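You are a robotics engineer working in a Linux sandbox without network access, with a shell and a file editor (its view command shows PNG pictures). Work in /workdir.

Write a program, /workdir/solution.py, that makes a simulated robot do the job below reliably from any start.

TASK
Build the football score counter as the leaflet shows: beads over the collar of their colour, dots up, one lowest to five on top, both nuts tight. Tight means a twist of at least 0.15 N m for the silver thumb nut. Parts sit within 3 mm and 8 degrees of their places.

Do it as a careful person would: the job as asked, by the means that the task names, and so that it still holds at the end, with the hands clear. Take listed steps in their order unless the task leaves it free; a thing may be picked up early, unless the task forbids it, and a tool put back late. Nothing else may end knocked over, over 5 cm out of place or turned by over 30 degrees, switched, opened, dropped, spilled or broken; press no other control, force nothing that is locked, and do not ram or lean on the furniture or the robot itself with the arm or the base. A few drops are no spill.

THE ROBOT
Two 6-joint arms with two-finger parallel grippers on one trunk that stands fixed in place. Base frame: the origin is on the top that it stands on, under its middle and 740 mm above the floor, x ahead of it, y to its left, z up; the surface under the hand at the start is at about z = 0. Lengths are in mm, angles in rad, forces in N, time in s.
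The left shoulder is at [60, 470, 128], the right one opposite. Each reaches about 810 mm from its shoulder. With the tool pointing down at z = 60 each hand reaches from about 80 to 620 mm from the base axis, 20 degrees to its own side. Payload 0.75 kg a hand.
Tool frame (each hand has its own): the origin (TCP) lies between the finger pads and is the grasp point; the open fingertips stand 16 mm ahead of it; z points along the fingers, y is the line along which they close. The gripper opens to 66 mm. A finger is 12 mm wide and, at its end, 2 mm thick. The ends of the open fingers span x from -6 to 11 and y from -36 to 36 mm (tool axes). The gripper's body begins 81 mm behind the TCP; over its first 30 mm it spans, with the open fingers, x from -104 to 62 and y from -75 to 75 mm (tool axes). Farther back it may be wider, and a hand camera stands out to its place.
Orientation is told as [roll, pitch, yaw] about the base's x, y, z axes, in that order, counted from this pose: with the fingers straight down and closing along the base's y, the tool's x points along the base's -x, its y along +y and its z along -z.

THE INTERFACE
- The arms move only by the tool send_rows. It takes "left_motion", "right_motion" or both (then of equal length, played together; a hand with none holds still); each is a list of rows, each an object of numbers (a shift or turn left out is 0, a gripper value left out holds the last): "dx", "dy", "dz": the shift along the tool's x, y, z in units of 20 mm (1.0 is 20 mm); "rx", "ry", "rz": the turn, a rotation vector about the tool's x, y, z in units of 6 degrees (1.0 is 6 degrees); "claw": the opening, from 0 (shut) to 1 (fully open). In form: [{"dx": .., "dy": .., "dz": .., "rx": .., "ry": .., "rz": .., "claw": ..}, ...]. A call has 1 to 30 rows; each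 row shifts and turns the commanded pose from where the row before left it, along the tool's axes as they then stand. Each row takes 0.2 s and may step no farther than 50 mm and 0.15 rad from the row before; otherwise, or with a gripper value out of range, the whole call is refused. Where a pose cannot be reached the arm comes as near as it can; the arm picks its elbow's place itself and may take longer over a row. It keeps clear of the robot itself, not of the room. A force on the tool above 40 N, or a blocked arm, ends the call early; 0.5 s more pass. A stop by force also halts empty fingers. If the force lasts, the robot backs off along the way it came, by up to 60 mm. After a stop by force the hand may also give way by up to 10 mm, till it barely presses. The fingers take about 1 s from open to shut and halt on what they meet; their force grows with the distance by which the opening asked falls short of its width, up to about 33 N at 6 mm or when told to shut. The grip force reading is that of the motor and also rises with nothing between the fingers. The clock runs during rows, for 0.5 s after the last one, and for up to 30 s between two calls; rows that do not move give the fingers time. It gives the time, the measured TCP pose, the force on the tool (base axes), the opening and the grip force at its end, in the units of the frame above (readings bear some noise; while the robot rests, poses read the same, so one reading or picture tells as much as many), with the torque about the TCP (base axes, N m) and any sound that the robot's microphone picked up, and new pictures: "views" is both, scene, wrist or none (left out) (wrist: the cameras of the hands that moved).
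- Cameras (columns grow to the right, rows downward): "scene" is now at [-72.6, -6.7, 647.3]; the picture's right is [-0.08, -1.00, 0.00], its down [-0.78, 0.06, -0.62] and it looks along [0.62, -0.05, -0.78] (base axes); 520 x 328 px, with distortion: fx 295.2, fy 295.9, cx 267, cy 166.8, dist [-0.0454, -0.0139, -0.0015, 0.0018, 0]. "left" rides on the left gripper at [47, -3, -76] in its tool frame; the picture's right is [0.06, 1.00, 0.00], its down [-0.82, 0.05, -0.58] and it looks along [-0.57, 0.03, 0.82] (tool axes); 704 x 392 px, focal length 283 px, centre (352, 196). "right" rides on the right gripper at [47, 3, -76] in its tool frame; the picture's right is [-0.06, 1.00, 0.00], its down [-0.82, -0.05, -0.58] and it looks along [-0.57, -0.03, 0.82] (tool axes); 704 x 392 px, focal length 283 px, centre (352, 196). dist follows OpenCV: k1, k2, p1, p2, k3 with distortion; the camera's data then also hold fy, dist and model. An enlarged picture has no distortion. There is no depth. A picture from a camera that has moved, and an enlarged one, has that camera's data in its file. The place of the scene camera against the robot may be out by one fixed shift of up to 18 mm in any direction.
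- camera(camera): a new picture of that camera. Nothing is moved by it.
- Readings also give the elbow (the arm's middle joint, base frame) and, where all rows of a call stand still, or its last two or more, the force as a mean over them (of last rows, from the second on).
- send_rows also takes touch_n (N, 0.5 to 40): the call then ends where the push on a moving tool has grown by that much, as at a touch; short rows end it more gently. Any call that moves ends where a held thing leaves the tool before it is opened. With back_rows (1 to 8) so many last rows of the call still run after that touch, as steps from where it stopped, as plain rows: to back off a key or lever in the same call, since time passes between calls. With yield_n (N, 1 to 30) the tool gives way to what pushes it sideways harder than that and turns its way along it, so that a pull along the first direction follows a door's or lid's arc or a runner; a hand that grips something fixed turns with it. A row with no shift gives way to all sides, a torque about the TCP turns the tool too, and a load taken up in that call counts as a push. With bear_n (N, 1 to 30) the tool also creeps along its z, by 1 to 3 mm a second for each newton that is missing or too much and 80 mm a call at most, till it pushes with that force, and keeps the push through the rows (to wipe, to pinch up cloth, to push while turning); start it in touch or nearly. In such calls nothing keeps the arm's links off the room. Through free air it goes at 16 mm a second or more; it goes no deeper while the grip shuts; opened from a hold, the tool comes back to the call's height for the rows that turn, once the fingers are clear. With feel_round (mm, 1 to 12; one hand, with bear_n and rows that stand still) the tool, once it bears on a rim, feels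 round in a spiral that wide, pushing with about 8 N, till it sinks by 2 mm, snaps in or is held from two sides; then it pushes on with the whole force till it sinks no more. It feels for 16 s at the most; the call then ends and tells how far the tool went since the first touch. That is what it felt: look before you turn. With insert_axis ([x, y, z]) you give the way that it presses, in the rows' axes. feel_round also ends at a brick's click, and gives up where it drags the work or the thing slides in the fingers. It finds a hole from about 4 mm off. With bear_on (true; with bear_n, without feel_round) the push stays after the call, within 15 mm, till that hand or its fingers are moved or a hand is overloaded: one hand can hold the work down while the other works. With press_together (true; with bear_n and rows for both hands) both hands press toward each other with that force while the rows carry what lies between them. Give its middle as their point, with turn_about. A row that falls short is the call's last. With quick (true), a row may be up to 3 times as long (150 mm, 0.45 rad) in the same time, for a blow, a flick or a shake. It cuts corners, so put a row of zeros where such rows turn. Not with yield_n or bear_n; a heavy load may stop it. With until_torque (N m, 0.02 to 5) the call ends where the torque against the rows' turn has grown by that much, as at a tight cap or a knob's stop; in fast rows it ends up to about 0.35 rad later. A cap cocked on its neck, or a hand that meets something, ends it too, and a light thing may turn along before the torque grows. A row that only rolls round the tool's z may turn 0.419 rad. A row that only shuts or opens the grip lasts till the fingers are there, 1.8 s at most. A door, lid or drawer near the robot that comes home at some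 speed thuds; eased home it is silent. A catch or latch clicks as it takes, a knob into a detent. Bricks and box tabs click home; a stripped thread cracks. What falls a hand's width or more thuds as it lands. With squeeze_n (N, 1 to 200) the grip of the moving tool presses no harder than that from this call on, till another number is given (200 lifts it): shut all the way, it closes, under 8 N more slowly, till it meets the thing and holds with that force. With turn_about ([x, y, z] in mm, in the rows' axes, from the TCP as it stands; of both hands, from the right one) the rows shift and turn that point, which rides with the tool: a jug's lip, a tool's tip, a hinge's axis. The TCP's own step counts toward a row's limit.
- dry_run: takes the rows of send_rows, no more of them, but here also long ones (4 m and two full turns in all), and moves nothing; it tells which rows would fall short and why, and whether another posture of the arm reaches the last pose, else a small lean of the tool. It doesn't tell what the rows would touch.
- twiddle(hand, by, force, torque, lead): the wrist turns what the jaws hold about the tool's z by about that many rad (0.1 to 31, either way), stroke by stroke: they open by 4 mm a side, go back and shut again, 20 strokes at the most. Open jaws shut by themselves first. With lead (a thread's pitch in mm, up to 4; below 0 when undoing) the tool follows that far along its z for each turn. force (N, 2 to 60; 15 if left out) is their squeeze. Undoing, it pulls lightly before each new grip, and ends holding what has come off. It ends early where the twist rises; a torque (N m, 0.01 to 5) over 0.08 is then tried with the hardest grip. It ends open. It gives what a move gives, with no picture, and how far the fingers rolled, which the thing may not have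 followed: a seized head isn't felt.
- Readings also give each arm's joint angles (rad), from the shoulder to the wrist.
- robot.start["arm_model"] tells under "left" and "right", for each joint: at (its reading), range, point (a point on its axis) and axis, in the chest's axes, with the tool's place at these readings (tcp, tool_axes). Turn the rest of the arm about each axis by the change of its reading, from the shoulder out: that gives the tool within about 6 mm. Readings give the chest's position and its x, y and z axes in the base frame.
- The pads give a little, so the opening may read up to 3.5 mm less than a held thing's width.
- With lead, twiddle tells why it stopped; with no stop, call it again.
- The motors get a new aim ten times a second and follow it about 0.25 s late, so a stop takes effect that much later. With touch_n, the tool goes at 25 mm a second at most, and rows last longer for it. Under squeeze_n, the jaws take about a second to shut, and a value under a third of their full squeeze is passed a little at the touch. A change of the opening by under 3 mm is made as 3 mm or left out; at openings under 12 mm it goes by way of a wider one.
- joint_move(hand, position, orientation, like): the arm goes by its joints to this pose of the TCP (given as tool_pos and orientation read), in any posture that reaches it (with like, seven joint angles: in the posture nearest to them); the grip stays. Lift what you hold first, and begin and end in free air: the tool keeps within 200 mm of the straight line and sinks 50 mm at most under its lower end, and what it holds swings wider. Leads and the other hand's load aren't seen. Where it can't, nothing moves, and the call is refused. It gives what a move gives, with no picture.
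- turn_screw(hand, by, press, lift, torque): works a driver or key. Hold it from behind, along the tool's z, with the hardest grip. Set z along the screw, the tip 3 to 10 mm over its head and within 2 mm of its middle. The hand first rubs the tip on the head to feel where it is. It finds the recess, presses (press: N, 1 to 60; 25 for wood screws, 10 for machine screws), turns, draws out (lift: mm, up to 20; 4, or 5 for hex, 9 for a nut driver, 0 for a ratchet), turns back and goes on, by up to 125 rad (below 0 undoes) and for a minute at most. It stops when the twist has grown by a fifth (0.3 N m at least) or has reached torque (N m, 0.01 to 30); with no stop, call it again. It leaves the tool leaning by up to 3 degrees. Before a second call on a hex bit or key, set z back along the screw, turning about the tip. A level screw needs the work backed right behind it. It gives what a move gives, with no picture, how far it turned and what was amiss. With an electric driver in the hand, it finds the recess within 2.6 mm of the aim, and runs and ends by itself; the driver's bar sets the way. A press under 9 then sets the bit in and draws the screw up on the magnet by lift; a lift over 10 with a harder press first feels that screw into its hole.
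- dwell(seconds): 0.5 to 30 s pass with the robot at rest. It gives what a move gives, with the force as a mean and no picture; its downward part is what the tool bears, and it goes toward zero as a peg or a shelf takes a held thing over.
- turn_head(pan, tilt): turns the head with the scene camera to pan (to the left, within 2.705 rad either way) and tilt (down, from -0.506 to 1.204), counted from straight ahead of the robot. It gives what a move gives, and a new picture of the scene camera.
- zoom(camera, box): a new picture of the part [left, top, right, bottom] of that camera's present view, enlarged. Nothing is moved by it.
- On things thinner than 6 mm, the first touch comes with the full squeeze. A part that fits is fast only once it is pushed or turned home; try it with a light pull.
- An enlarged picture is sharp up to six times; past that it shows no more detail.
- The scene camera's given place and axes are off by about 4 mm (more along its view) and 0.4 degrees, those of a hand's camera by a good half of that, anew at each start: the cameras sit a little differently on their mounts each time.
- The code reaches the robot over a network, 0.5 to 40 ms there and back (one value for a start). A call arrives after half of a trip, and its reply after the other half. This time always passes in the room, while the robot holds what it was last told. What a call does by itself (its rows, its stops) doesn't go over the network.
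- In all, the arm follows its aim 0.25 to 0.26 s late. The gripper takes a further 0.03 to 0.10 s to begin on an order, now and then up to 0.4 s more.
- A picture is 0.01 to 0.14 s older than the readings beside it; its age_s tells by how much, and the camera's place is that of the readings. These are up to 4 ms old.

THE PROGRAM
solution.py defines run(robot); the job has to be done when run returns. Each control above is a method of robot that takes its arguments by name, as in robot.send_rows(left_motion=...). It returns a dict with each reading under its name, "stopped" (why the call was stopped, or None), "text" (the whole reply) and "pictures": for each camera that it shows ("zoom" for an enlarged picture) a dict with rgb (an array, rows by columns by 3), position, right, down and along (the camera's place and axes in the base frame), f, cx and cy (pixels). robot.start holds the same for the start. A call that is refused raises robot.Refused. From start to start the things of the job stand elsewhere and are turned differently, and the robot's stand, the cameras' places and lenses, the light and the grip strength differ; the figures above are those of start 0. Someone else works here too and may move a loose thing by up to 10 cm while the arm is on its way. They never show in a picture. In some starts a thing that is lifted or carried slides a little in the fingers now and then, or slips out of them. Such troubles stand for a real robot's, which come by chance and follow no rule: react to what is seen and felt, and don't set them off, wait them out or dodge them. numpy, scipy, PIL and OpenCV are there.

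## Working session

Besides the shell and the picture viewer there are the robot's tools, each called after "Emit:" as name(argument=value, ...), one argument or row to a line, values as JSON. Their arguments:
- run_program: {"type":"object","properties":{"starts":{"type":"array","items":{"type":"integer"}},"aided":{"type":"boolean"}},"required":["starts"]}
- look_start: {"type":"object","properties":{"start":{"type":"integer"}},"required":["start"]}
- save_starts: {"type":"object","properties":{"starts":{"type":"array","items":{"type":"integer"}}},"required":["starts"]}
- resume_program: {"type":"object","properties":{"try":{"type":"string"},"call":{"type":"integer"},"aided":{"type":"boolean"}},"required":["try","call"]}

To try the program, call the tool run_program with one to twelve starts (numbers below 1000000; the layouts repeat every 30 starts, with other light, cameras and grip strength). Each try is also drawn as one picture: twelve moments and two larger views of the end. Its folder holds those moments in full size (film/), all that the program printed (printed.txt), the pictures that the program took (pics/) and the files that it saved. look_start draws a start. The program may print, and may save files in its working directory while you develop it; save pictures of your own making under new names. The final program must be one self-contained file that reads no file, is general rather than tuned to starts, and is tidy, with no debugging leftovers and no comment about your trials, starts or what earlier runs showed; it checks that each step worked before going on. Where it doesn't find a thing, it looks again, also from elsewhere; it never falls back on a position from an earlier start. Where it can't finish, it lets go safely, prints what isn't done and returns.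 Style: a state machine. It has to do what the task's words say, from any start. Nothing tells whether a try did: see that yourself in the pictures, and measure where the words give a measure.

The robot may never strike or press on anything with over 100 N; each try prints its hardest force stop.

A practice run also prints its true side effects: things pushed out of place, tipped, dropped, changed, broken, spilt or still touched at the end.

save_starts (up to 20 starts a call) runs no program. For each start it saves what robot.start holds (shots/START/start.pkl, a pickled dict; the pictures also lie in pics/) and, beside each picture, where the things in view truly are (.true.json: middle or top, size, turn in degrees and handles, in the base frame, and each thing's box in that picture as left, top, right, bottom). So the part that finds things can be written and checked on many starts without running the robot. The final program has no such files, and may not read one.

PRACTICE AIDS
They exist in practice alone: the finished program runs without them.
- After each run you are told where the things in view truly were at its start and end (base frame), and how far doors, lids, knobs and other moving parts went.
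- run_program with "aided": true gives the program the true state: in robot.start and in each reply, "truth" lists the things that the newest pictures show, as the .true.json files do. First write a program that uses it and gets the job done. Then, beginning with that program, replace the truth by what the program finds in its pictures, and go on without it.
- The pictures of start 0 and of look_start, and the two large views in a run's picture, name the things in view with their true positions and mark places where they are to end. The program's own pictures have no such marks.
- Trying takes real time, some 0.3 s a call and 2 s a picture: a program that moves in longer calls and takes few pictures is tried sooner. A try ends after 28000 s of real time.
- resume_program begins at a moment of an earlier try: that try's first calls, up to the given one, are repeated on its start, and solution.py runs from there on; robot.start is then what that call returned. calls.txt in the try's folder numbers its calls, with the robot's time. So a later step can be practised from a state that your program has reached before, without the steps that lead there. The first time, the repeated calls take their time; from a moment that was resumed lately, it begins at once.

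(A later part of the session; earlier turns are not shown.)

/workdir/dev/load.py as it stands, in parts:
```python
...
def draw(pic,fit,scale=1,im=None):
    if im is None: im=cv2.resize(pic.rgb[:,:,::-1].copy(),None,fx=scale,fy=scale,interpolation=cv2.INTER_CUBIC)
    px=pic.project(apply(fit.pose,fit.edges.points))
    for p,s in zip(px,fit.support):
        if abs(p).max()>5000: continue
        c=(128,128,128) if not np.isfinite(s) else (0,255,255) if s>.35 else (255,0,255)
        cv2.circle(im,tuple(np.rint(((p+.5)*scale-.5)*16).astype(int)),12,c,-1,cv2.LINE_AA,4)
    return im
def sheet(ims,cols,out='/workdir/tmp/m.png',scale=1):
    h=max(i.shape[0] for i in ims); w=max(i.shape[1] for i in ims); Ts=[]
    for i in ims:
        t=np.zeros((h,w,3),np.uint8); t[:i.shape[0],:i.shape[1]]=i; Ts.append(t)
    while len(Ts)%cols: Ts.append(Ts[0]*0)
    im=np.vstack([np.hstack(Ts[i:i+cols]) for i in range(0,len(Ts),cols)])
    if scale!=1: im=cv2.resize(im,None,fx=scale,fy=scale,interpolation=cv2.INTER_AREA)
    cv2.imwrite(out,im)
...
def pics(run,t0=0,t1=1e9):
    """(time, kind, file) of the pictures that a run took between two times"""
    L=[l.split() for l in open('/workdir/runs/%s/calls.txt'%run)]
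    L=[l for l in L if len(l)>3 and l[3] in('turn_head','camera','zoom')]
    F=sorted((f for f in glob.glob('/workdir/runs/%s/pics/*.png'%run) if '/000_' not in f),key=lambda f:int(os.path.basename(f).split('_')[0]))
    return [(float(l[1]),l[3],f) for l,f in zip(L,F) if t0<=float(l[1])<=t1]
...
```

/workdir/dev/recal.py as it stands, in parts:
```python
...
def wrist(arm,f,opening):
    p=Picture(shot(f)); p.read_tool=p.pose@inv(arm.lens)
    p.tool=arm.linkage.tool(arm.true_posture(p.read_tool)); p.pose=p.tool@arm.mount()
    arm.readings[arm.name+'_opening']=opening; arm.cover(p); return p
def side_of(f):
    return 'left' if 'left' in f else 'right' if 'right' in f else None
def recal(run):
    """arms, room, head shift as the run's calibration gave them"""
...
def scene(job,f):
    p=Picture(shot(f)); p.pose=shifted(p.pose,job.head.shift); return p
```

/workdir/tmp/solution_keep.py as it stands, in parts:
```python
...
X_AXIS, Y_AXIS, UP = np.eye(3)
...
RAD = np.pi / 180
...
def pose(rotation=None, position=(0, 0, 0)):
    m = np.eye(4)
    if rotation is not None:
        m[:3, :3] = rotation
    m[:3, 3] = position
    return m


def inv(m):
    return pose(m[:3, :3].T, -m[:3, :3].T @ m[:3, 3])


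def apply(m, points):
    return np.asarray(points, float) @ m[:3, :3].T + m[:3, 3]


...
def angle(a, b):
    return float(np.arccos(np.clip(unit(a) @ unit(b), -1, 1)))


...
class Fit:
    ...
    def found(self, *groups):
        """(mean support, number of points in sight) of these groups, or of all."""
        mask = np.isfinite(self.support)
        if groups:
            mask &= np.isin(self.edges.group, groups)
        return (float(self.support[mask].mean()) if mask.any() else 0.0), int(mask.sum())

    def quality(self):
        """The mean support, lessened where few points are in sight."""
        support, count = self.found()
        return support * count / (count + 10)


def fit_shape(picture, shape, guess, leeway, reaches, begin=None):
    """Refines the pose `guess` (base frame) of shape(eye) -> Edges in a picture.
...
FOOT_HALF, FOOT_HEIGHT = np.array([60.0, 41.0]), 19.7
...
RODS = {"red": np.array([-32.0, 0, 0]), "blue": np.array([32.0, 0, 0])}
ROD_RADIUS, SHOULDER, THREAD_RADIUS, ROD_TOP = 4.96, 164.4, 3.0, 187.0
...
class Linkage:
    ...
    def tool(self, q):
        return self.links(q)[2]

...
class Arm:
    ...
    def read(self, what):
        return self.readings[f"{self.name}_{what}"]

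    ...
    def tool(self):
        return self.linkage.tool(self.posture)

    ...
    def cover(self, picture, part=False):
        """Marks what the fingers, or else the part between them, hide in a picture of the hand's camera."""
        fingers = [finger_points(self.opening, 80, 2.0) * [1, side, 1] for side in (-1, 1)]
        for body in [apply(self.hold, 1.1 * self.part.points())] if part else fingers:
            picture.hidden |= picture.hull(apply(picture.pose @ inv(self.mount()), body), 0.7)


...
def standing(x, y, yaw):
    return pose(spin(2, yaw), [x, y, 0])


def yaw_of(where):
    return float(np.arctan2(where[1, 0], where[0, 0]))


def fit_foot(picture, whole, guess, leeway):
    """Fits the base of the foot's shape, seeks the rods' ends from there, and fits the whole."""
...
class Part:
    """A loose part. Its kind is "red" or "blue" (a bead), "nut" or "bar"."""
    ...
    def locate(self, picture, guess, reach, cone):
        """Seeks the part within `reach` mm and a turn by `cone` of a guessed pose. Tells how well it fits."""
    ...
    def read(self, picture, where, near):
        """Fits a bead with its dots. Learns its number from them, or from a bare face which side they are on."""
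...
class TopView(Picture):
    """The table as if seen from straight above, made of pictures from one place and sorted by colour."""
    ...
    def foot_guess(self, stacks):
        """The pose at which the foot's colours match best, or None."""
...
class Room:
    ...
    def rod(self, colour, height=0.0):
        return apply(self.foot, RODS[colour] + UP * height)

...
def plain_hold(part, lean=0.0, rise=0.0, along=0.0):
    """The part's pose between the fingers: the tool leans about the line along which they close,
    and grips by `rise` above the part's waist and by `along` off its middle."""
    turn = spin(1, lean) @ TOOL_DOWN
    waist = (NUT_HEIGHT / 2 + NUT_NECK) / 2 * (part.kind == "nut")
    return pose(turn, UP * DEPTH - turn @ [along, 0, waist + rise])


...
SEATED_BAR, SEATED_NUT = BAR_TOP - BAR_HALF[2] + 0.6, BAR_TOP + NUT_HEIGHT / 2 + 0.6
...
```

Emit:
resume_program(
  try="038_start429",
  call=474,
  aided=true,
)

```text
start 429: the program crashed; ended at 561 s after 1 calls; force stops 0; side effects: score nut red is still touched; score nut red does not stay where it was left; picture: runs/040_start429/film.png
truly, at the start (base frame, mm): score counter foot middle [346.0, -32.0, 94.0], turned 95.0 degrees; red number one bead middle [315.0, 84.0, 17.0], turned -50.0 degrees; red number two bead middle [232.0, 289.0, 14.0], turned 23.0 degrees; red number three bead middle [411.0, 257.0, 17.0], turned 65.0 degrees; red number four bead middle [377.0, 76.0, 17.0], turned 29.0 degrees; red number five bead middle [289.0, 183.0, 17.0], turned 141.0 degrees; blue number one bead middle [403.0, -236.0, 17.0], turned -85.0 degrees; blue number two bead middle [227.0, -203.0, 14.0], turned 135.0 degrees; blue number three bead middle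 [271.0, -132.0, 17.0], turned -164.0 degrees; blue number four bead middle [254.0, -334.0, 17.0], turned -10.0 degrees; blue number five bead middle [399.0, -178.0, 17.0], turned 149.0 degrees; counter end bar middle [462.0, 79.0, 7.0], turned 97.0 degrees; silver thumb nut middle [405.0, 192.0, 18.0], turned 102.0 degrees; silver thumb nut middle [419.0, -289.0, 18.0], turned -173.0 degrees; blue bead board middle [330.0, -240.0, 4.0], turned -90.0 degrees; red bead board middle [330.0, 180.0, 8.0], turned -90.0 degrees
truly, at the end (base frame, mm): score counter foot middle [303.0, 1.0, 94.0], turned 128.0 degrees; red number one bead middle [324.0, -24.0, 34.0], turned -50.0 degrees; red number two bead middle [323.0, -24.0, 52.0], turned 106.0 degrees; red number three bead middle [323.0, -24.0, 70.0], turned 28.0 degrees; red number four bead middle [322.0, -24.0, 88.0], turned -2.0 degrees; red number five bead middle [323.0, -24.0, 106.0], turned 119.0 degrees; blue number one bead middle [284.0, 25.0, 34.0], turned -137.0 degrees; blue number two bead middle [283.0, 26.0, 52.0], turned 25.0 degrees; blue number three bead middle [283.0, 26.0, 70.0], turned -155.0 degrees; blue number four bead middle [283.0, 26.0, 88.0], turned 57.0 degrees; blue number five bead middle [283.0, 26.0, 106.0], turned -159.0 degrees; counter end bar middle [302.0, 1.0, 172.0], turned 128.0 degrees; silver thumb nut middle [290.0, 16.0, 197.0], turned -128.0 degrees; silver thumb nut middle [419.0, -289.0, 18.0], turned -173.0 degrees; table football ball middle [367.0, -449.0, 22.0], turned 60.0 degrees; small ball dish middle [367.0, -449.0, 10.0], turned -120.0 degrees
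Traceback (most recent call last):
  File "solution.py", line 10, in run
    show(robot, "start")
    ~~~~^^^^^^^^^^^^^^^^
  File "solution.py", line 4, in show
    print(tag, round(p["time_s"],1), np.round(p["left_tool_pos"],1), np.round(p["left_orientation"],3), 'F', p["left_wrist_force"], 'J', p["left_joint angles"])
                     ~^^^^^^^^^^
KeyError: 'time_s'
```

```bash
cd /workdir && cat > solution.py <<'EOF'
def run(robot):
    print(robot.start["text"])
EOF
```

```text
(no output)
```

Emit:
resume_program(
  try="038_start429",
  call=465,
  aided=true,
)

```text
start 429: the program ran to its end; ended at 553 s after 0 calls; force stops 0; side effects: score nut red is still touched; picture: runs/041_start429/film.png
truly, at the start (base frame, mm): score counter foot middle [346.0, -32.0, 94.0], turned 95.0 degrees; red number one bead middle [315.0, 84.0, 17.0], turned -50.0 degrees; red number two bead middle [232.0, 289.0, 14.0], turned 23.0 degrees; red number three bead middle [411.0, 257.0, 17.0], turned 65.0 degrees; red number four bead middle [377.0, 76.0, 17.0], turned 29.0 degrees; red number five bead middle [289.0, 183.0, 17.0], turned 141.0 degrees; blue number one bead middle [403.0, -236.0, 17.0], turned -85.0 degrees; blue number two bead middle [227.0, -203.0, 14.0], turned 135.0 degrees; blue number three bead middle [271.0, -132.0, 17.0], turned -164.0 degrees; blue number four bead middle [254.0, -334.0, 17.0], turned -10.0 degrees; blue number five bead middle [399.0, -178.0, 17.0], turned 149.0 degrees; counter end bar middle [462.0, 79.0, 7.0], turned 97.0 degrees; silver thumb nut middle [405.0, 192.0, 18.0], turned 102.0 degrees; silver thumb nut middle [419.0, -289.0, 18.0], turned -173.0 degrees; blue bead board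 middle [330.0, -240.0, 4.0], turned -90.0 degrees; red bead board middle [330.0, 180.0, 8.0], turned -90.0 degrees
truly, at the end (base frame, mm): score counter foot middle [310.0, -8.0, 94.0], turned 129.0 degrees; red number one bead middle [331.0, -33.0, 34.0], turned -50.0 degrees; red number two bead middle [330.0, -34.0, 52.0], turned 106.0 degrees; red number three bead middle [331.0, -33.0, 70.0], turned 28.0 degrees; red number four bead middle [330.0, -34.0, 88.0], turned -2.0 degrees; red number five bead middle [331.0, -34.0, 106.0], turned 120.0 degrees; blue number one bead middle [290.0, 16.0, 34.0], turned -137.0 degrees; blue number two bead middle [290.0, 17.0, 52.0], turned 27.0 degrees; blue number three bead middle [290.0, 17.0, 70.0], turned -153.0 degrees; blue number four bead middle [290.0, 17.0, 88.0], turned 58.0 degrees; blue number five bead middle [291.0, 17.0, 106.0], turned -156.0 degrees; counter end bar middle [310.0, -10.0, 172.0], turned 129.0 degrees; silver thumb nut middle [291.0, 17.0, 211.0], turned -128.0 degrees; silver thumb nut middle [419.0, -289.0, 18.0], turned -173.0 degrees; table football ball middle [367.0, -449.0, 22.0], turned 60.0 degrees; small ball dish middle [367.0, -449.0, 10.0], turned -120.0 degrees
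time_s: 553.5
left_tool_pos: [287.4, 15.6, 226.0]
left_orientation: [0.0, 0.045, 1.126]
left_wrist_force: [-8.0, 18.6, -10.5]
left_torque: [-0.22, -0.16, 0.0]
left_opening: 26.0
left_grasp_force: 30.7
left_joint angles: [1.093, 0.574, 0.0, 0.735, 0.037, 1.805, 2.227]
left_elbow: [158.0, 281.1, 348.0]
right_tool_pos: [274.0, -431.8, 249.4]
right_orientation: [0.016, 0.018, 0.01]
right_wrist_force: [1.9, 0.5, 0.5]
right_torque: [0.04, -0.03, 0.03]
right_opening: 41.9
right_grasp_force: 0.0
right_joint angles: [0.159, -0.456, 0.0, 1.941, 0.019, 1.67, 0.15]
right_elbow: [-16.8, -482.1, 423.9]
left joints allow a turn about the tool's z of: [5.236, -0.698]
chest position: [0.0, 0.2, 127.8]
chest axes: [[1.0, 0.0, 0.0], [0.0, 1.0, 0.0], [0.0, 0.0, 1.0]]
head pan, tilt: [-0.002, 1.0]
```

Emit:
resume_program(
  try="038_start429",
  call=468,
)

```text
start 429: the program ran to its end; ended at 556 s after 0 calls; force stops 0; side effects: score nut red is still touched; score nut red does not stay where it was left; picture: runs/042_start429/film.png
truly, at the start (base frame, mm): score counter foot middle [346.0, -32.0, 94.0], turned 95.0 degrees; red number one bead middle [315.0, 84.0, 17.0], turned -50.0 degrees; red number two bead middle [232.0, 289.0, 14.0], turned 23.0 degrees; red number three bead middle [411.0, 257.0, 17.0], turned 65.0 degrees; red number four bead middle [377.0, 76.0, 17.0], turned 29.0 degrees; red number five bead middle [289.0, 183.0, 17.0], turned 141.0 degrees; blue number one bead middle [403.0, -236.0, 17.0], turned -85.0 degrees; blue number two bead middle [227.0, -203.0, 14.0], turned 135.0 degrees; blue number three bead middle [271.0, -132.0, 17.0], turned -164.0 degrees; blue number four bead middle [254.0, -334.0,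 17.0], turned -10.0 degrees; blue number five bead middle [399.0, -178.0, 17.0], turned 149.0 degrees; counter end bar middle [462.0, 79.0, 7.0], turned 97.0 degrees; silver thumb nut middle [405.0, 192.0, 18.0], turned 102.0 degrees; silver thumb nut middle [419.0, -289.0, 18.0], turned -173.0 degrees; blue bead board middle [330.0, -240.0, 4.0], turned -90.0 degrees; red bead board middle [330.0, 180.0, 8.0], turned -90.0 degrees
truly, at the end (base frame, mm): score counter foot middle [310.0, -8.0, 94.0], turned 129.0 degrees; red number one bead middle [331.0, -33.0, 34.0], turned -50.0 degrees; red number two bead middle [330.0, -34.0, 52.0], turned 106.0 degrees; red number three bead middle [331.0, -33.0, 70.0], turned 28.0 degrees; red number four bead middle [330.0, -34.0, 88.0], turned -2.0 degrees; red number five bead middle [331.0, -34.0, 106.0], turned 120.0 degrees; blue number one bead middle [290.0, 16.0, 34.0], turned -137.0 degrees; blue number two bead middle [290.0, 17.0, 52.0], turned 27.0 degrees; blue number three bead middle [290.0, 17.0, 70.0], turned -153.0 degrees; blue number four bead middle [290.0, 17.0, 88.0], turned 58.0 degrees; blue number five bead middle [291.0, 17.0, 106.0], turned -156.0 degrees; counter end bar middle [310.0, -10.0, 172.0], turned 129.0 degrees; silver thumb nut middle [290.0, 16.0, 200.0], turned -128.0 degrees; silver thumb nut middle [419.0, -289.0, 18.0], turned -173.0 degrees; table football ball middle [367.0, -449.0, 22.0], turned 60.0 degrees; small ball dish middle [367.0, -449.0, 10.0], turned -120.0 degrees
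time_s: 556.4
left_tool_pos: [286.4, 14.1, 214.7]
left_orientation: [0.0, 0.044, 1.127]
left_wrist_force: [1.1, -1.2, 3.2]
left_torque: [0.19, 0.0, 0.04]
left_opening: 26.0
left_grasp_force: 30.7
left_joint angles: [1.096, 0.564, 0.0, 0.791, 0.035, 1.761, 2.229]
left_elbow: [156.0, 283.1, 350.0]
right_tool_pos: [274.0, -431.8, 249.5]
right_orientation: [0.016, 0.018, 0.01]
right_wrist_force: [1.8, 0.4, 0.5]
right_torque: [0.04, -0.03, 0.03]
right_opening: 41.9
right_grasp_force: 0.0
right_joint angles: [0.159, -0.456, 0.0, 1.941, 0.019, 1.67, 0.15]
right_elbow: [-17.8, -482.1, 423.9]
chest position: [0.0, 0.2, 127.8]
chest axes: [[1.0, 0.0, 0.0], [0.0, 1.0, 0.0], [0.0, 0.0, 1.0]]
head pan, tilt: [-0.002, 1.0]
```

Emit:
resume_program(
  try="038_start429",
  call=472,
)

```text
start 429: the program ran to its end; ended at 560 s after 0 calls; force stops 0; side effects: score nut red is still touched; score nut red does not stay where it was left; picture: runs/043_start429/film.png
truly, at the start (base frame, mm): score counter foot middle [346.0, -32.0, 94.0], turned 95.0 degrees; red number one bead middle [315.0, 84.0, 17.0], turned -50.0 degrees; red number two bead middle [232.0, 289.0, 14.0], turned 23.0 degrees; red number three bead middle [411.0, 257.0, 17.0], turned 65.0 degrees; red number four bead middle [377.0, 76.0, 17.0], turned 29.0 degrees; red number five bead middle [289.0, 183.0, 17.0], turned 141.0 degrees; blue number one bead middle [403.0, -236.0, 17.0], turned -85.0 degrees; blue number two bead middle [227.0, -203.0, 14.0], turned 135.0 degrees; blue number three bead middle [271.0, -132.0, 17.0], turned -164.0 degrees; blue number four bead middle [254.0, -334.0, 17.0], turned -10.0 degrees; blue number five bead middle [399.0, -178.0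, 17.0], turned 149.0 degrees; counter end bar middle [462.0, 79.0, 7.0], turned 97.0 degrees; silver thumb nut middle [405.0, 192.0, 18.0], turned 102.0 degrees; silver thumb nut middle [419.0, -289.0, 18.0], turned -173.0 degrees; blue bead board middle [330.0, -240.0, 4.0], turned -90.0 degrees; red bead board middle [330.0, 180.0, 8.0], turned -90.0 degrees
truly, at the end (base frame, mm): score counter foot middle [303.0, 1.0, 94.0], turned 128.0 degrees; red number one bead middle [324.0, -24.0, 34.0], turned -50.0 degrees; red number two bead middle [323.0, -24.0, 52.0], turned 106.0 degrees; red number three bead middle [323.0, -24.0, 70.0], turned 28.0 degrees; red number four bead middle [322.0, -24.0, 88.0], turned -2.0 degrees; red number five bead middle [323.0, -24.0, 106.0], turned 119.0 degrees; blue number one bead middle [284.0, 25.0, 34.0], turned -137.0 degrees; blue number two bead middle [283.0, 26.0, 52.0], turned 25.0 degrees; blue number three bead middle [283.0, 26.0, 70.0], turned -155.0 degrees; blue number four bead middle [283.0, 26.0, 88.0], turned 57.0 degrees; blue number five bead middle [283.0, 26.0, 106.0], turned -159.0 degrees; counter end bar middle [302.0, 1.0, 172.0], turned 128.0 degrees; silver thumb nut middle [291.0, 17.0, 198.0], turned -128.0 degrees; silver thumb nut middle [419.0, -289.0, 18.0], turned -173.0 degrees; table football ball middle [367.0, -449.0, 22.0], turned 60.0 degrees; small ball dish middle [367.0, -449.0, 10.0], turned -120.0 degrees
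time_s: 559.5
left_tool_pos: [287.1, 15.1, 213.9]
left_orientation: [-0.002, 0.044, 1.126]
left_wrist_force: [2.0, -2.9, 4.4]
left_torque: [0.28, 0.05, 0.04]
left_opening: 26.3
left_grasp_force: 30.7
left_joint angles: [1.094, 0.559, 0.0, 0.803, 0.035, 1.752, 2.227]
left_elbow: [156.0, 284.1, 351.0]
right_tool_pos: [274.0, -431.9, 249.6]
right_orientation: [0.017, 0.016, 0.01]
right_wrist_force: [1.7, 0.4, 0.5]
right_torque: [0.04, -0.03, 0.03]
right_opening: 41.9
right_grasp_force: 0.0
right_joint angles: [0.159, -0.456, 0.0, 1.941, 0.019, 1.67, 0.15]
right_elbow: [-17.8, -482.1, 423.9]
chest position: [0.0, 0.2, 127.8]
chest axes: [[1.0, 0.0, 0.0], [0.0, 1.0, 0.0], [0.0, 0.0, 1.0]]
head pan, tilt: [-0.002, 1.0]
```

```bash
cd /workdir; python - <<'EOF'
L=[l.split() for l in open('runs/038_start425/calls.txt')]
import itertools
# show calls around long joint_move runs
idx=[i for i,l in enumerate(L) if l[3]=='joint_move']
first=None
for i,l in enumerate(L):
    if 480<float(l[1])<800: print(l[0],l[1],l[3][:5],end=' | ')
EOF
```

```text
405 481.4 send_ | 406 481.5 camer | 407 483.3 send_ | 408 483.3 camer | 409 485.3 send_ | 410 486.3 send_ | 411 487.4 send_ | 412 489.1 send_ | 413 489.1 camer | 414 491.5 send_ | 415 494.6 send_ | 416 494.7 camer | 417 494.8 camer | 418 494.8 dry_r | 419 496.1 send_ | 420 497.7 send_ | 421 498.4 joint | 422 499.2 joint | 423 499.9 joint | 424 500.7 joint | 425 502.2 send_ | 426 503.8 send_ | 427 504.7 send_ | 428 505.4 joint | 429 507.4 send_ | 430 507.4 dry_r | 431 512.3 send_ | 432 512.3 camer | 433 512.3 zoom | 434 512.4 zoom | 435 512.4 zoom | 436 512.4 zoom | 437 512.4 zoom | 438 512.5 zoom | 439 512.7 zoom | 440 517.6 send_ | 441 517.6 camer | 442 517.7 camer | 443 517.8 dry_r | 444 519.4 send_ | 445 520.7 send_ | 446 521.5 joint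 | 447 522.2 joint | 448 523.0 joint | 449 523.8 joint | 450 525.3 send_ | 451 526.8 send_ | 452 527.7 send_ | 453 528.9 send_ | 454 530.4 send_ | 455 530.4 dry_r | 456 535.3 send_ | 457 535.3 camer | 458 535.4 zoom | 459 535.4 zoom | 460 535.4 zoom | 461 535.4 zoom | 462 535.5 zoom | 463 535.5 zoom | 464 535.7 zoom | 465 535.9 zoom | 466 536.0 zoom | 467 538.2 dry_r | 468 540.3 send_ | 469 540.3 zoom | 470 542.2 send_ | 471 542.2 zoom | 472 543.9 send_ | 473 545.2 send_ | 474 546.9 send_ | 475 547.0 zoom | 476 549.4 send_ | 477 555.4 send_ | 478 555.4 zoom | 479 555.5 camer | 480 556.7 send_ | 481 558.0 send_ | 482 558.8 joint | 483 559.6 joint | 484 560.4 joint | 485 561.1 joint | 486 562.9 send_ | 487 569.0 send_ | 488 569.7 joint | 489 570.8 send_ | 490 574.0 send_ | 491 574.0 zoom | 492 574.1 zoom | 493 575.0 joint | 494 575.9 send_ | 495 577.7 send_ | 496 584.2 send_ | 497 585.3 send_ | 498 585.3 camer | 499 585.4 zoom | 500 585.4 zoom | 501 585.4 zoom | 502 585.4 zoom | 503 585.5 zoom | 504 585.5 zoom | 505 585.7 zoom | 506 585.9 zoom | 507 586.0 zoom | 508 586.1 zoom | 509 590.3 dry_r | 510 596.6 send_ | 511 596.6 zoom | 512 598.5 send_ | 513 598.6 zoom | 514 600.4 send_ | 515 601.3 send_ | 516 602.7 send_ | 517 604.4 send_ | 518 604.4 zoom | 519 612.6 send_ | 520 615.8 send_ | 521 618.3 send_ | 522 619.2 send_ | 523 620.3 send_ | 524 622.4 send_ | 525 624.3 send_ | 526 630.5 send_ | 527 630.5 camer | 528 630.5 zoom | 529 630.5 zoom | 530 630.6 zoom | 531 630.6 zoom | 532 630.6 zoom | 533 630.6 zoom | 534 630.9 zoom | 535 631.1 zoom | 536 635.9 send_ | 537 635.9 zoom | 538 637.8 send_ | 539 637.8 zoom | 540 639.5 send_ | 541 640.4 send_ | 542 641.7 send_ | 543 643.4 send_ | 544 643.4 zoom | 545 645.9 send_ | 546 650.5 send_ | 547 650.5 zoom | 548 650.6 camer | 549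 652.0 send_ | 550 653.3 send_ | 551 654.1 joint | 552 654.9 joint | 553 656.6 send_ | 554 661.9 send_ | 555 662.6 joint | 556 663.7 send_ | 557 666.9 send_ | 558 666.9 zoom | 559 669.1 send_ | 560 676.6 send_ | 561 677.4 joint | 562 678.5 send_ | 563 681.6 send_ | 564 681.6 zoom | 565 683.7 send_ | 566 690.8 send_ | 567 691.5 joint | 568 692.6 send_ | 569 695.8 send_ | 570 695.8 zoom | 571 697.8 send_ | 572 708.9 send_ | 573 709.6 joint | 574 710.8 send_ | 575 713.9 send_ | 576 713.9 zoom | 577 716.0 send_ | 578 723.9 send_ | 579 724.6 joint | 580 725.7 send_ | 581 728.8 send_ | 582 728.8 zoom | 583 730.9 send_ | 584 739.6 send_ | 585 740.3 joint | 586 741.5 send_ | 587 744.6 send_ | 588 744.6 zoom | 589 745.5 joint | 590 746.3 joint | 591 747.0 joint | 592 748.9 send_ | 593 756.4 send_ | 594 757.2 joint | 595 758.3 send_ | 596 761.6 send_ | 597 761.6 zoom | 598 763.9 send_ | 599 771.3 send_ | 600 772.0 joint | 601 773.1 send_ | 602 773.9 send_ | 603 774.0 zoom | 604 775.4 send_ | 605 776.7 send_ | 606 777.6 send_ | 607 778.6 send_ | 608 779.5 send_ | 609 780.2 joint | 610 781.3 send_ | 611 782.6 send_ | 612 786.2 send_ | 613 786.2 camer | 614 786.2 zoom | 615 786.2 zoom | 616 786.3 zoom | 617 786.3 zoom | 618 786.3 zoom | 619 786.4 zoom | 620 786.6 zoom | 621 789.5 send_ | 622 789.5 camer | 623 791.8 send_ | 624 791.8 camer | 625 791.9 zoom | 626 794.1 zoom | 627 796.4 zoom | 628 798.7 zoom | 
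```

```bash
cd /workdir && cp tmp/solution_keep.py solution.py && cat > tmp/t30.py <<'EOF'
exec(open('/workdir/dev/recal.py').read())
run='038_start425'; job=recal(run); room=job.room
room.stacks=dict(red=5,blue=5); room.barred=True
print('cal foot',room.foot[:2,3],yaw_of(room.foot)/RAD,job.off)
ims=[]; foot=None
for t0 in (512.3,535.3,585.3):
    P=pics(run,t0-.01,t0+.6)
    view=TopView([scene(job,p[2]) for p in P[:7]])
    g=view.foot_guess(room.stacks) if foot is None else foot; pic=scene(job,P[7][2])
    fit=fit_foot(pic,room.foot_shape,g,[12,12,1.5,.01,.01,.1]); foot=fit.pose
    print(t0,'scene',fit.pose[:3,3],yaw_of(fit.pose)/RAD,[ (k,round(fit.found(k)[0],2)) for k in ('tip','rod','box','collar')])
    if t0==535.3: room.foot=standing(*apply(fit.pose,FOOT_HEIGHT*UP)[:2],yaw_of(fit.pose))
ims.append(draw(pic,fit))
print('rods',room.rod('red'),room.rod('blue'))
P=pics(run,555,556); arm=job.arms[side_of(P[1][2])=='right']; print(arm.name)
nut=Part('nut',None); arm.part=nut; arm.hold=plain_hold(nut)
z=wrist(arm,P[0][2],27.5); q=nut.locate(z,z.tool@arm.hold,7,.45); arm.hold=inv(z.tool)@nut.pose; print('hold',q,arm.hold[:3,3],arm.hold[:3,2]/RAD)
p=wrist(arm,P[1][2],27.5); arm.cover(p,part=True)
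fit=fit_foot(p,room.foot_shape,room.foot,[4,4,1,.004,.004,.04])
for c in RODS:
  tip=RODS[c]+ROD_TOP*UP
  print(c,'eye',p.eye,'tip',apply(fit.pose,tip),'by',apply(fit.pose,tip)-apply(room.foot,tip))
print([(k,fit.found(k)) for k in ('tip','rod','box','collar')],fit.quality())
ims+=[draw(p,fit)]
for t,k,f in pics(run,573,575):
    z=wrist(arm,f,42); print('tool',z.tool[:3,3],angle(z.tool[:3,2],-UP)/RAD)
    f0=fit_shape(z,bar_shape,fit.pose@pose(None,SEATED_BAR*UP),[.01,.01,.01,1e-5,1e-5,1e-5],[3])
    ims.append(draw(z,f0))
sheet(ims,2)
EOF
python tmp/t30.py
```

```text
cal foot [319.88 -93.5 ] 161.54948628126772 [0.88 1.81 1.11 1.04 0.85 0.71 0.44 0.37 0.83 0.25]
512.3 scene [319.79 -93.35  -0.06] 162.22299813482726 [('tip', 0.73), ('rod', 0.78), ('box', 0.9), ('collar', 0.94)]
535.3 scene [319.9  -93.44  -0.07] 162.28113291179352 [('tip', 0.91), ('rod', 0.63), ('box', 0.88), ('collar', 0.94)]
585.3 scene [320.2  -94.8   -0.02] 161.16092090952637 [('tip', 0.62), ('rod', 0.5), ('box', 0.88), ('collar', 0.93)]
rods [ 350.34 -103.33    0.  ] [289.37 -83.85   0.  ]
right
hold 0.6722849758359046 [-0.93  0.29 12.65] [ -0.01  -0.19 -57.3 ]
red eye [ 385.02 -104.52  297.61] tip [ 350.31 -103.42  187.61] by [-0.03 -0.09  0.61]
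blue eye [ 385.02 -104.52  297.61] tip [289.58 -83.23 187.58] by [0.21 0.63 0.58]
[('tip', (0.6470287723854666, 42)), ('rod', (0.0, 0)), ('box', (0.940641043291221, 29)), ('collar', (0.0, 0))] 0.6722691196991977
tool [ 353.91 -104.82  210.14] 0.6531695618507898
tool [ 353.7  -104.84  210.22] 0.6643730267139732
```

View /workdir/tmp/m.png

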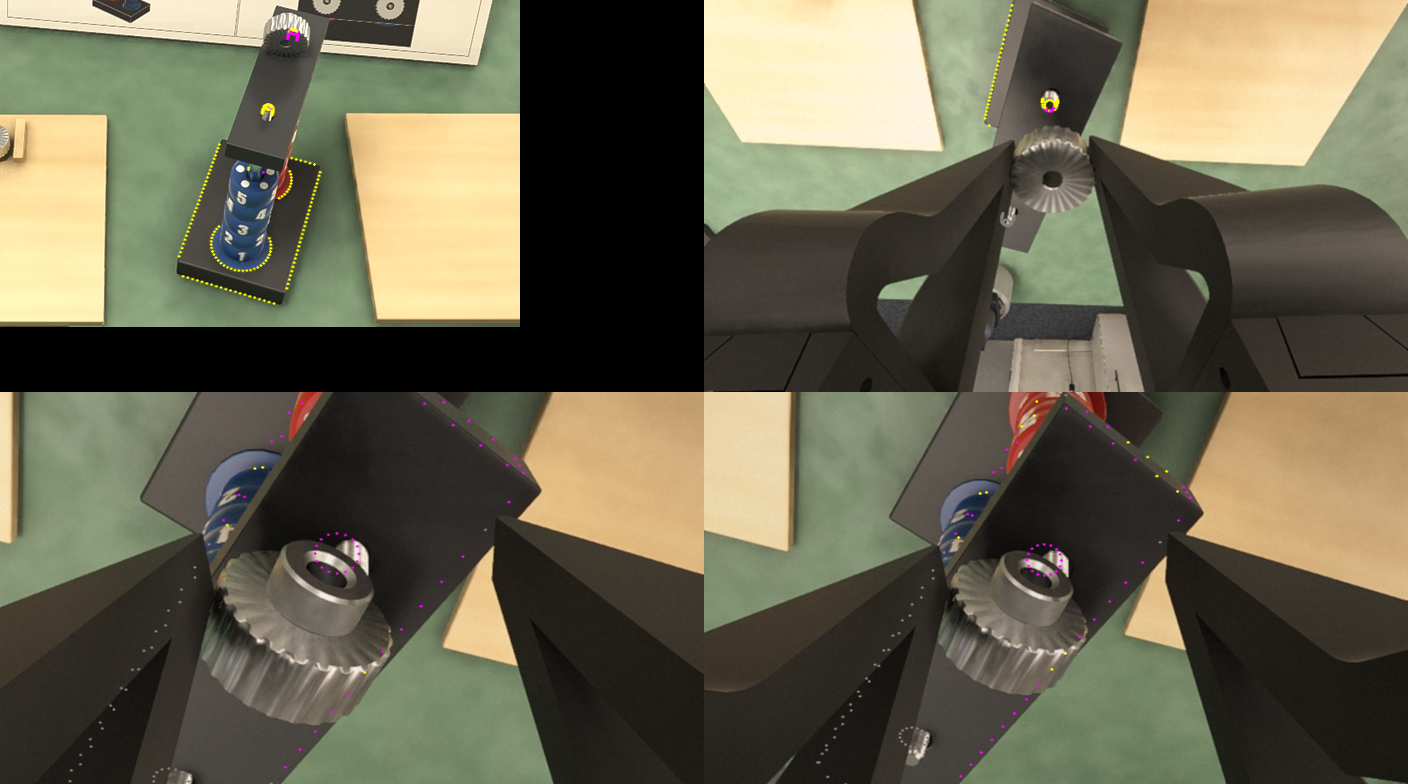

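```bash
cd /workdir && python - <<'EOF'
import glob,re,numpy as np
np.set_printoptions(precision=1,suppress=True,linewidth=170)
def vec(s): return np.array(s.split(),float)
rows=[]
for f in sorted(glob.glob('runs/0[23][0-9]_start*/log.txt')):
    if int(f.split('/')[1][:3])<28: continue
    L=open(f).read().split('\n')
    for i,l in enumerate(L):
        if l.startswith('  set ') and L[i+1].startswith('  turned'):
            se=next(L[j] for j in range(i,i-5,-1) if L[j].startswith('  settle'))
            ov=next(L[j] for j in range(i,i-6,-1) if L[j].startswith('  over'))
            s=vec(re.findall(r'\[(.*?)\]',l)[0]); t=vec(re.findall(r'\[(.*?)\]',L[i+1])[0])
            m=vec(re.findall(r'\[(.*?)\]',se)[0]); o=vec(re.findall(r'\[(.*?)\]',ov)[0])
            cl=next((L[j] for j in range(i,i+6) if L[j].startswith('  close')),None)
            nz=[float(x.split()[2]) for x in L[i:i+60] if x.startswith('  nut z')]
            if cl is None or not nz: continue
            by=vec(re.findall(r'\[(.*?)\]',cl)[0])
            k=next((j for j in range(1,len(nz)) if nz[j]>nz[j-1]+2),len(nz))
            rows.append((f.split('/')[1],int(se.split()[1]),se.split()[2],o,m,s,t,by,nz[0],min(nz[:k])))
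for r in rows[::2]: print(r[0],r[1],r[2][0],'over',r[3],'settle',r[4],'set',r[5],'turn',r[6],'by',r[7],'z0 %.1f end %.1f'%r[8:])
S=np.array([r[5] for r in rows]); T=np.array([r[6] for r in rows]); B=np.array([r[7] for r in rows])
print(len(rows),'set lat',np.percentile(np.hypot(*S[:,:2].T),[50,90,100]),'z',np.percentile(S[:,2],[0,10,50,90,100]))
print('turn lat',np.percentile(np.hypot(*T[:,:2].T),[50,90,100]),'z',np.percentile(T[:,2],[0,10,50,90,100]))
print('over',np.percentile([np.hypot(*r[3]) for r in rows],[50,90,100]),'tries',np.bincount([r[1] for r in rows]))
print('z0-end',np.percentile([r[8]-r[9] for r in rows],[0,10,50,90,100]),'end',np.percentile([r[9] for r in rows],[0,10,50,90,100]))
EOF
```

```text
028_start1 3 T over [-0.8  0.9] settle [-0.1  0.2 -0. ] set [-0.3  0.1 -2.2] turn [-0.5  0.3 -3.3] by [0.3 0.3 0.4] z0 193.6 end 188.2
028_start18 5 T over [ 0.1 -0.6] settle [-0.1 -0.3  0.1] set [ 0.3 -0.  -1.4] turn [-1.4  1.5 -1.4] by [ 1.3  1.2 -0.4] z0 194.6 end 189.5
028_start19 2 T over [0.6 0.4] settle [-0.2  0.1  0.5] set [-0.3  0.3 -2.1] turn [-0.7  0.3 -3.4] by [0.2 0.1 0.7] z0 193.8 end 188.6
028_start3 1 T over [-0.2  1.2] settle [ 0.3 -0.3 -0.6] set [-0.1  0.3 -1.4] turn [-1.   0.7 -2.4] by [ 1.  -0.3  0.1] z0 194.2 end 188.8
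028_start34 0 T over [ 0.4 -0.1] settle [-0.4  0.1 -0.9] set [-0.6  0.3 -2.6] turn [-0.3  0.  -3.5] by [ 0.1 -0.2  0.2] z0 193.2 end 188.3
028_start5 2 T over [ 1.3 -1.1] settle [-0.2 -0.2  0.6] set [-0.2  0.3 -1.9] turn [ 0.1 -0.2 -2.7] by [-0.2  0.1 -0.3] z0 193.6 end 188.1
028_start62 2 T over [ 0.4 -0.5] settle [ 0.4 -0.3  0.4] set [ 0.9  1.  -1.3] turn [ 1.7  1.7 -2.2] by [-0.4 -0.1  0.9] z0 195.3 end 190.1
029_start101 1 T over [-0.6  0.3] settle [ 0.2  0.3 -0.9] set [-0.7 -0.2 -1.3] turn [-0.8 -1.1 -1.4] by [ 0.5  0.3 -1.4] z0 193.7 end 189.3
029_start103 2 T over [-0.6 -0.3] settle [-0.1  0.   0. ] set [ 0.   0.5 -2.5] turn [-0.7  0.2 -3.5] by [0.3 0.2 0.3] z0 193.2 end 187.7
029_start109 0 T over [0.2 0.1] settle [-0.2 -0.1 -0.4] set [-0.6 -0.2 -1.4] turn [-0.1  1.  -1.9] by [ 0.6  0.1 -0.3] z0 194.3 end 189.2
029_start110 1 T over [-1.3  0.6] settle [-0.3  0.3 -0.1] set [-0.5  0.4 -2.2] turn [-0.9 -1.4 -2.5] by [-0.4  0.1  0.1] z0 194.1 end 188.4
029_start111 4 T over [-1.8 -1.2] settle [0.1 0.1 0.3] set [-0.6 -0.  -1.7] turn [-0.1 -0.4 -2.7] by [-0.3  0.2  0.3] z0 194.1 end 188.9
029_start113 2 T over [0.1 1.4] settle [0.1 0.2 0.3] set [ 0.3  0.3 -1.5] turn [-1.1  2.2 -0.7] by [ 2.9 -2.1 -1.9] z0 193.9 end 188.5
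029_start96 3 T over [-0.2 -0.2] settle [ 0.1 -0.1 -0.6] set [ 0.1  0.1 -1.3] turn [-0.2  0.4 -2. ] by [0.4 0.2 0.6] z0 195.2 end 189.8
029_start97 2 T over [-1.4  0.3] settle [ 0.2  0.1 -0.6] set [-0.4 -0.3 -1.9] turn [ 0.4 -0.5 -4.3] by [-0.8  0.7  0.1] z0 192.4 end 187.0
029_start98 2 T over [ 0.3 -2.2] settle [ 0.2 -0.3  0.6] set [ 0.2  0.2 -1. ] turn [-0.6  0.7 -1.9] by [ 1.  -0.2  0.7] z0 195.2 end 189.4
029_start99 2 T over [-0.3 -0.4] settle [ 0.4 -0.2 -0.6] set [-1.  -0.1 -2.1] turn [-3.1 -1.4 -3.5] by [ 0.2  0.5 -0.4] z0 192.6 end 187.3
031_start134 2 T over [-1.3  0.7] settle [-0.1  0.3 -0.2] set [-0.   0.5 -1.6] turn [-0.6  0.8 -1.6] by [ 1.  -0.2 -1.7] z0 193.2 end 187.9
031_start135 2 T over [-0.8  1.1] settle [-0.2 -0.3  0.2] set [-0.3  0.1 -2.2] turn [-0.7 -2.8 -1.5] by [ 0.4  0.1 -1.7] z0 193.3 end 188.5
031_start136 2 T over [ 0.4 -0.5] settle [-0.3 -0.2  0.4] set [ 0.1 -0.1 -2.5] turn [-0.8  0.2 -3.2] by [ 0.7  0.3 -0.2] z0 193.1 end 187.9
031_start137 0 T over [-0.3  0.1] settle [ 0.3 -0.  -0.2] set [ 0.5  0.1 -2.2] turn [ 0.9  0.1 -3.3] by [-0.3 -0.2  0.7] z0 193.9 end 188.8
031_start142 2 T over [ 0.3 -0.6] settle [-0.1 -0.3  0.1] set [ 0.2  0.3 -2. ] turn [ 0.2 -2.3 -2.4] by [ 0.2 -0.5 -0.3] z0 193.8 end 188.5
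031_start144 2 T over [-0.9  1.1] settle [-0.2 -0.3  0.1] set [-0.3 -0.2 -1.7] turn [-1.4 -1.1 -1.7] by [ 1.2  0.4 -1.1] z0 193.7 end 188.6
031_start145 3 T over [0.6 0.1] settle [0.3 0.2 0.6] set [ 0.6  0.2 -3. ] turn [-0.6  0.  -3.4] by [ 0.7  0.1 -0.1] z0 193.0 end 187.8
031_start146 2 T over [-0.6 -0.6] settle [-0.1 -0.3 -0.1] set [-1.1  0.  -2.8] turn [-1.6 -1.5 -3.1] by [-0.1 -0.1 -0.5] z0 192.9 end 187.6
031_start147 2 T over [-1.  -0.2] settle [-0.3 -0.1 -0.9] set [ 0.5  0.6 -2.2] turn [ 0.5  0.1 -3.4] by [0.5 0.2 0.1] z0 193.2 end 188.0
031_start148 5 T over [-0.9  0.6] settle [-0.3 -0.1  0.1] set [ 0.3  0.2 -0.4] turn [-0.   2.3 -1. ] by [-0.2 -0.6 -0.2] z0 195.2 end 190.1
031_start149 2 T over [-2.5 -0.4] settle [ 0.1  0.1 -0.7] set [ 0.1 -0.2 -0.8] turn [-1.6 -0.5 -0.9] by [-0.3 -0.1 -0.3] z0 195.3 end 190.0
031_start160 2 T over [ 0.1 -0.6] settle [ 0.1 -0.4  0.1] set [ 0.3 -0.  -2.6] turn [-1.  -0.8 -2.8] by [-0.4  0.2 -0.3] z0 193.4 end 188.0
032_start302 3 T over [0.5 0.2] settle [-0.   0.2  0.2] set [-0.   0.3 -1.4] turn [ 0.1  0.8 -1.5] by [ 0.1 -0.7 -0.1] z0 194.9 end 189.5
032_start303 1 T over [-0.1  0.6] settle [ 0.2 -0.1 -0.7] set [-0.4  0.2 -0.8] turn [ 0.2  0.  -1.5] by [-0.   0.1 -0.3] z0 194.7 end 189.5
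032_start308 3 T over [1.1 0.8] settle [-0.2  0.2  0.2] set [-0.3  0.2  0.2] turn [-0.3  2.6 -0.4] by [ 0.4  0.2 -1.1] z0 195.0 end 189.5
032_start309 4 T over [ 1.1 -1.5] settle [-0.1  0.5 -0.7] set [-0.1  0.1 -2.5] turn [-1.8 -0.5 -3.1] by [ 0.  -1.1 -0.2] z0 193.2 end 187.6
032_start312 3 T over [-0.8  0.5] settle [ 0.1  0.3 -0. ] set [ 0.1  0.6 -2.4] turn [-1.9  2.4 -2.6] by [ 0.4 -0.7 -0.2] z0 193.7 end 188.2
032_start313 2 T over [0.1 0.4] settle [-0.3  0.1  0.3] set [ 0.1  0.3 -1.2] turn [-0.5  0.6 -3.5] by [ 0.3 -0.2  0. ] z0 193.0 end 187.6
032_start318 2 T over [-0.6  0.5] settle [-0.2  0.  -0.6] set [-0.5  0.3 -2.3] turn [-0.5  0.  -3.7] by [-0.   0.5  1. ] z0 193.9 end 188.5
032_start319 2 T over [-1.   0.5] settle [-0.   0.5  0.1] set [-0.3  0.2 -1.2] turn [-0.2  2.1 -1.5] by [ 0.7 -0.4 -0.7] z0 194.3 end 188.6
032_start320 2 T over [ 1.2 -0.4] settle [-0.2  0.1 -0.1] set [-0.4  0.3 -1.3] turn [-1.   0.  -1.8] by [ 0.5 -0.4 -0.8] z0 193.9 end 188.8
032_start321 5 F over [-1.  -0.8] settle [ 0.7 -0.2  0.3] set [-0.2 -0.2 -2.5] turn [-0.1 -0.8 -3. ] by [-0.2  0.4  0.1] z0 193.6 end 188.1
032_start323 1 T over [-1.2 -0.3] settle [ 0.2 -0.2 -0.4] set [-0.2  1.2 -2.2] turn [ 1.1  1.8 -3.1] by [-0.5  0.2  0.5] z0 193.9 end 188.7
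037_start306 2 T over [0.  1.6] settle [-0.2 -0.3 -0.4] set [ 0.1 -0.2 -0.9] turn [ 0.3 -0.1 -2. ] by [-0.1  0.1  0.7] z0 195.1 end 189.7
81 set lat [0.4 0.8 1.3] z [-3.  -2.6 -1.7 -0.9  0.2]
turn lat [1.1 2.6 3.4] z [-4.3 -3.5 -2.4 -1.2  0.2]
over [0.9 1.7 2.6] tries [ 9  9 40 14  3  6]
z0-end [4.4 5.1 5.4 5.7 6.1] end [187.  187.7 188.5 189.5 190.2]
```

```bash
cd /workdir && cat runs/031_start*/log.txt runs/032_start*/log.txt | grep TROUBLE | cut -d' ' -f3- | sed -E 's/(red|blue) bead [0-9]/bead/g; s/(left|right)/X/' | sort | uniq -c | sort -rn | head -20; sed -n 134,150p src/i_plans.py; cat tmp/ed.py; cat tmp/sum.sh; cat dev/drop.py
```

```text
      9 PICK the end bar the end bar is not where it was seen
      6 THREAD the bead the bead does not go down
      6 PICK the bead the bead is not where it was seen
      4 PICK a thumb nut the X arm finds no free way
      4 AIM the bead the bead is not in the fingers as it should be
      2 THREAD the end bar the end bar does not go down
      2 PICK the bead the fingers have missed the bead
      1 RUN_DOWN a thumb nut the nut is not on its rod
      1 RECOVER a thumb nut the X hand was stopped: it fell short
      1 PICK the end bar the fingers have missed the end bar
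      1 PICK the bead the bead is not in the fingers as it should be
      1 PICK a thumb nut the X hand was stopped: stopped in row 5 (left hand): the held thing left the tool; the commanded pose is now the measured one
      1 FIND_PART the end bar the end bar is not to be seen
      1 FIND_PART the bead the bead is not to be seen
      1 CALIBRATE the bead the X hand's camera does not show the foot as expected
      1 AIM the end bar DROPPED at [432. 259. 109.]
      1 AIM the end bar DROPPED at [395.  45. 170.]
      1 AIM the end bar DROPPED at [380. 264. 157.]
      1 AIM the end bar DROPPED at [380. 122. 113.]
      1 AIM the end bar DROPPED at [380.  90. 197.]

def grasp_costs(room, arm, tools, opening, lift=LIFT):
    """The cost of coming to each of these poses with open fingers; infinite where it cannot be done."""
    way = [backed(tools, by) for by in (0, 12, 30, HOVER)] + [moved(tools, lift * UP)]
    postures = arm.linkage.posture(np.stack(way, 1))
    costs = np.where(arm.linkage.allows(postures, 0.02).all(1), strain(arm, postures[:, 0]), np.inf)
    for blocks, floor, stages, least, ample in ((room.boards, 0.0, 1, 1.5, 4), (room.things(arm), -FAR, 5, 2, 12)):
        rows = np.flatnonzero(np.isfinite(costs))
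        if len(rows):
            free = clearance(arm, postures[rows, :stages], blocks, opening, floor=floor, laden=False)
            free = free.reshape(len(rows), -1).min(1)
            costs[rows] += np.where(free < least, np.inf, 1.5 * (ample - free).clip(0))
    return costs


def grasps(room, part, arms, leans=range(-168, 169, 12)):
    """For each arm and lean the best way to take a part, the cheapest first."""
def sub(p,old,new,n=1):
    p='/workdir/src/'+p; s=open(p).read(); assert s.count(old)>=1,(p,old); assert n!=1 or s.count(old)==1,('many',p,old)
    open(p,'w').write(s.replace(old,new))
def between(p,a,b,new):
    p='/workdir/src/'+p; s=open(p).read(); i=s.index(a); j=s.index(b,i+1) if b else len(s)
    open(p,'w').write(s[:i]+new+s[j:])
#!/bin/bash
# usage: sum.sh NNN : short digest of the logs of a batch
for r in /workdir/runs/$1_*; do echo "== $(basename $r) $(tail -1 $r/printed.txt | cut -c1-60)"; grep -h "TROUBLE\|REPLY\|  shift\|  lay" $r/log.txt | grep -v "REPLY.*stopped in row" | sed 's/stopped in row [0-9]* ([a-z]* hand): //; s/; the commanded.*//; s/  */ /g; s/\.[0-9][0-9]*//g' | cut -c1-140 | head -${2:-14}; done
import os, re
_K = int(re.search(r'start(\d+)', os.getcwd()).group(1)); _rng = np.random.default_rng(_K)
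_todo = {('red', int(_rng.integers(1, 6))), ('blue', int(_rng.integers(1, 6))), ('bar', 0), ('nut', 0)}
_aim = Job.aim
def _drop_aim(self):
    arm, part = self.arm, self.arm.part
    key = (part.kind, part.dots)
    if key in _todo:
        _todo.discard(key)
        rise(self.room, arm, _rng.uniform(110, 217))
        goal = moved(arm.tool, _rng.uniform(0, .8) * (self.room.foot[:3, 3] - arm.tool[:3, 3]) * [1, 1, 0])
        q = arm.linkage.posture(goal)
        if arm.linkage.allows(q) and clearance(arm, q, self.room.blocks(arm))[0] > 15:
            with contextlib.suppress(Trouble): travel(arm, q, self.room.blocks(arm))
        at = (arm.tool @ arm.hold)[:3, 3]
        arm.grip(part.width + 12)
        raise Trouble('DROPPED at %s' % at.round())
    return _aim(self)
Job.aim = _drop_aim
```

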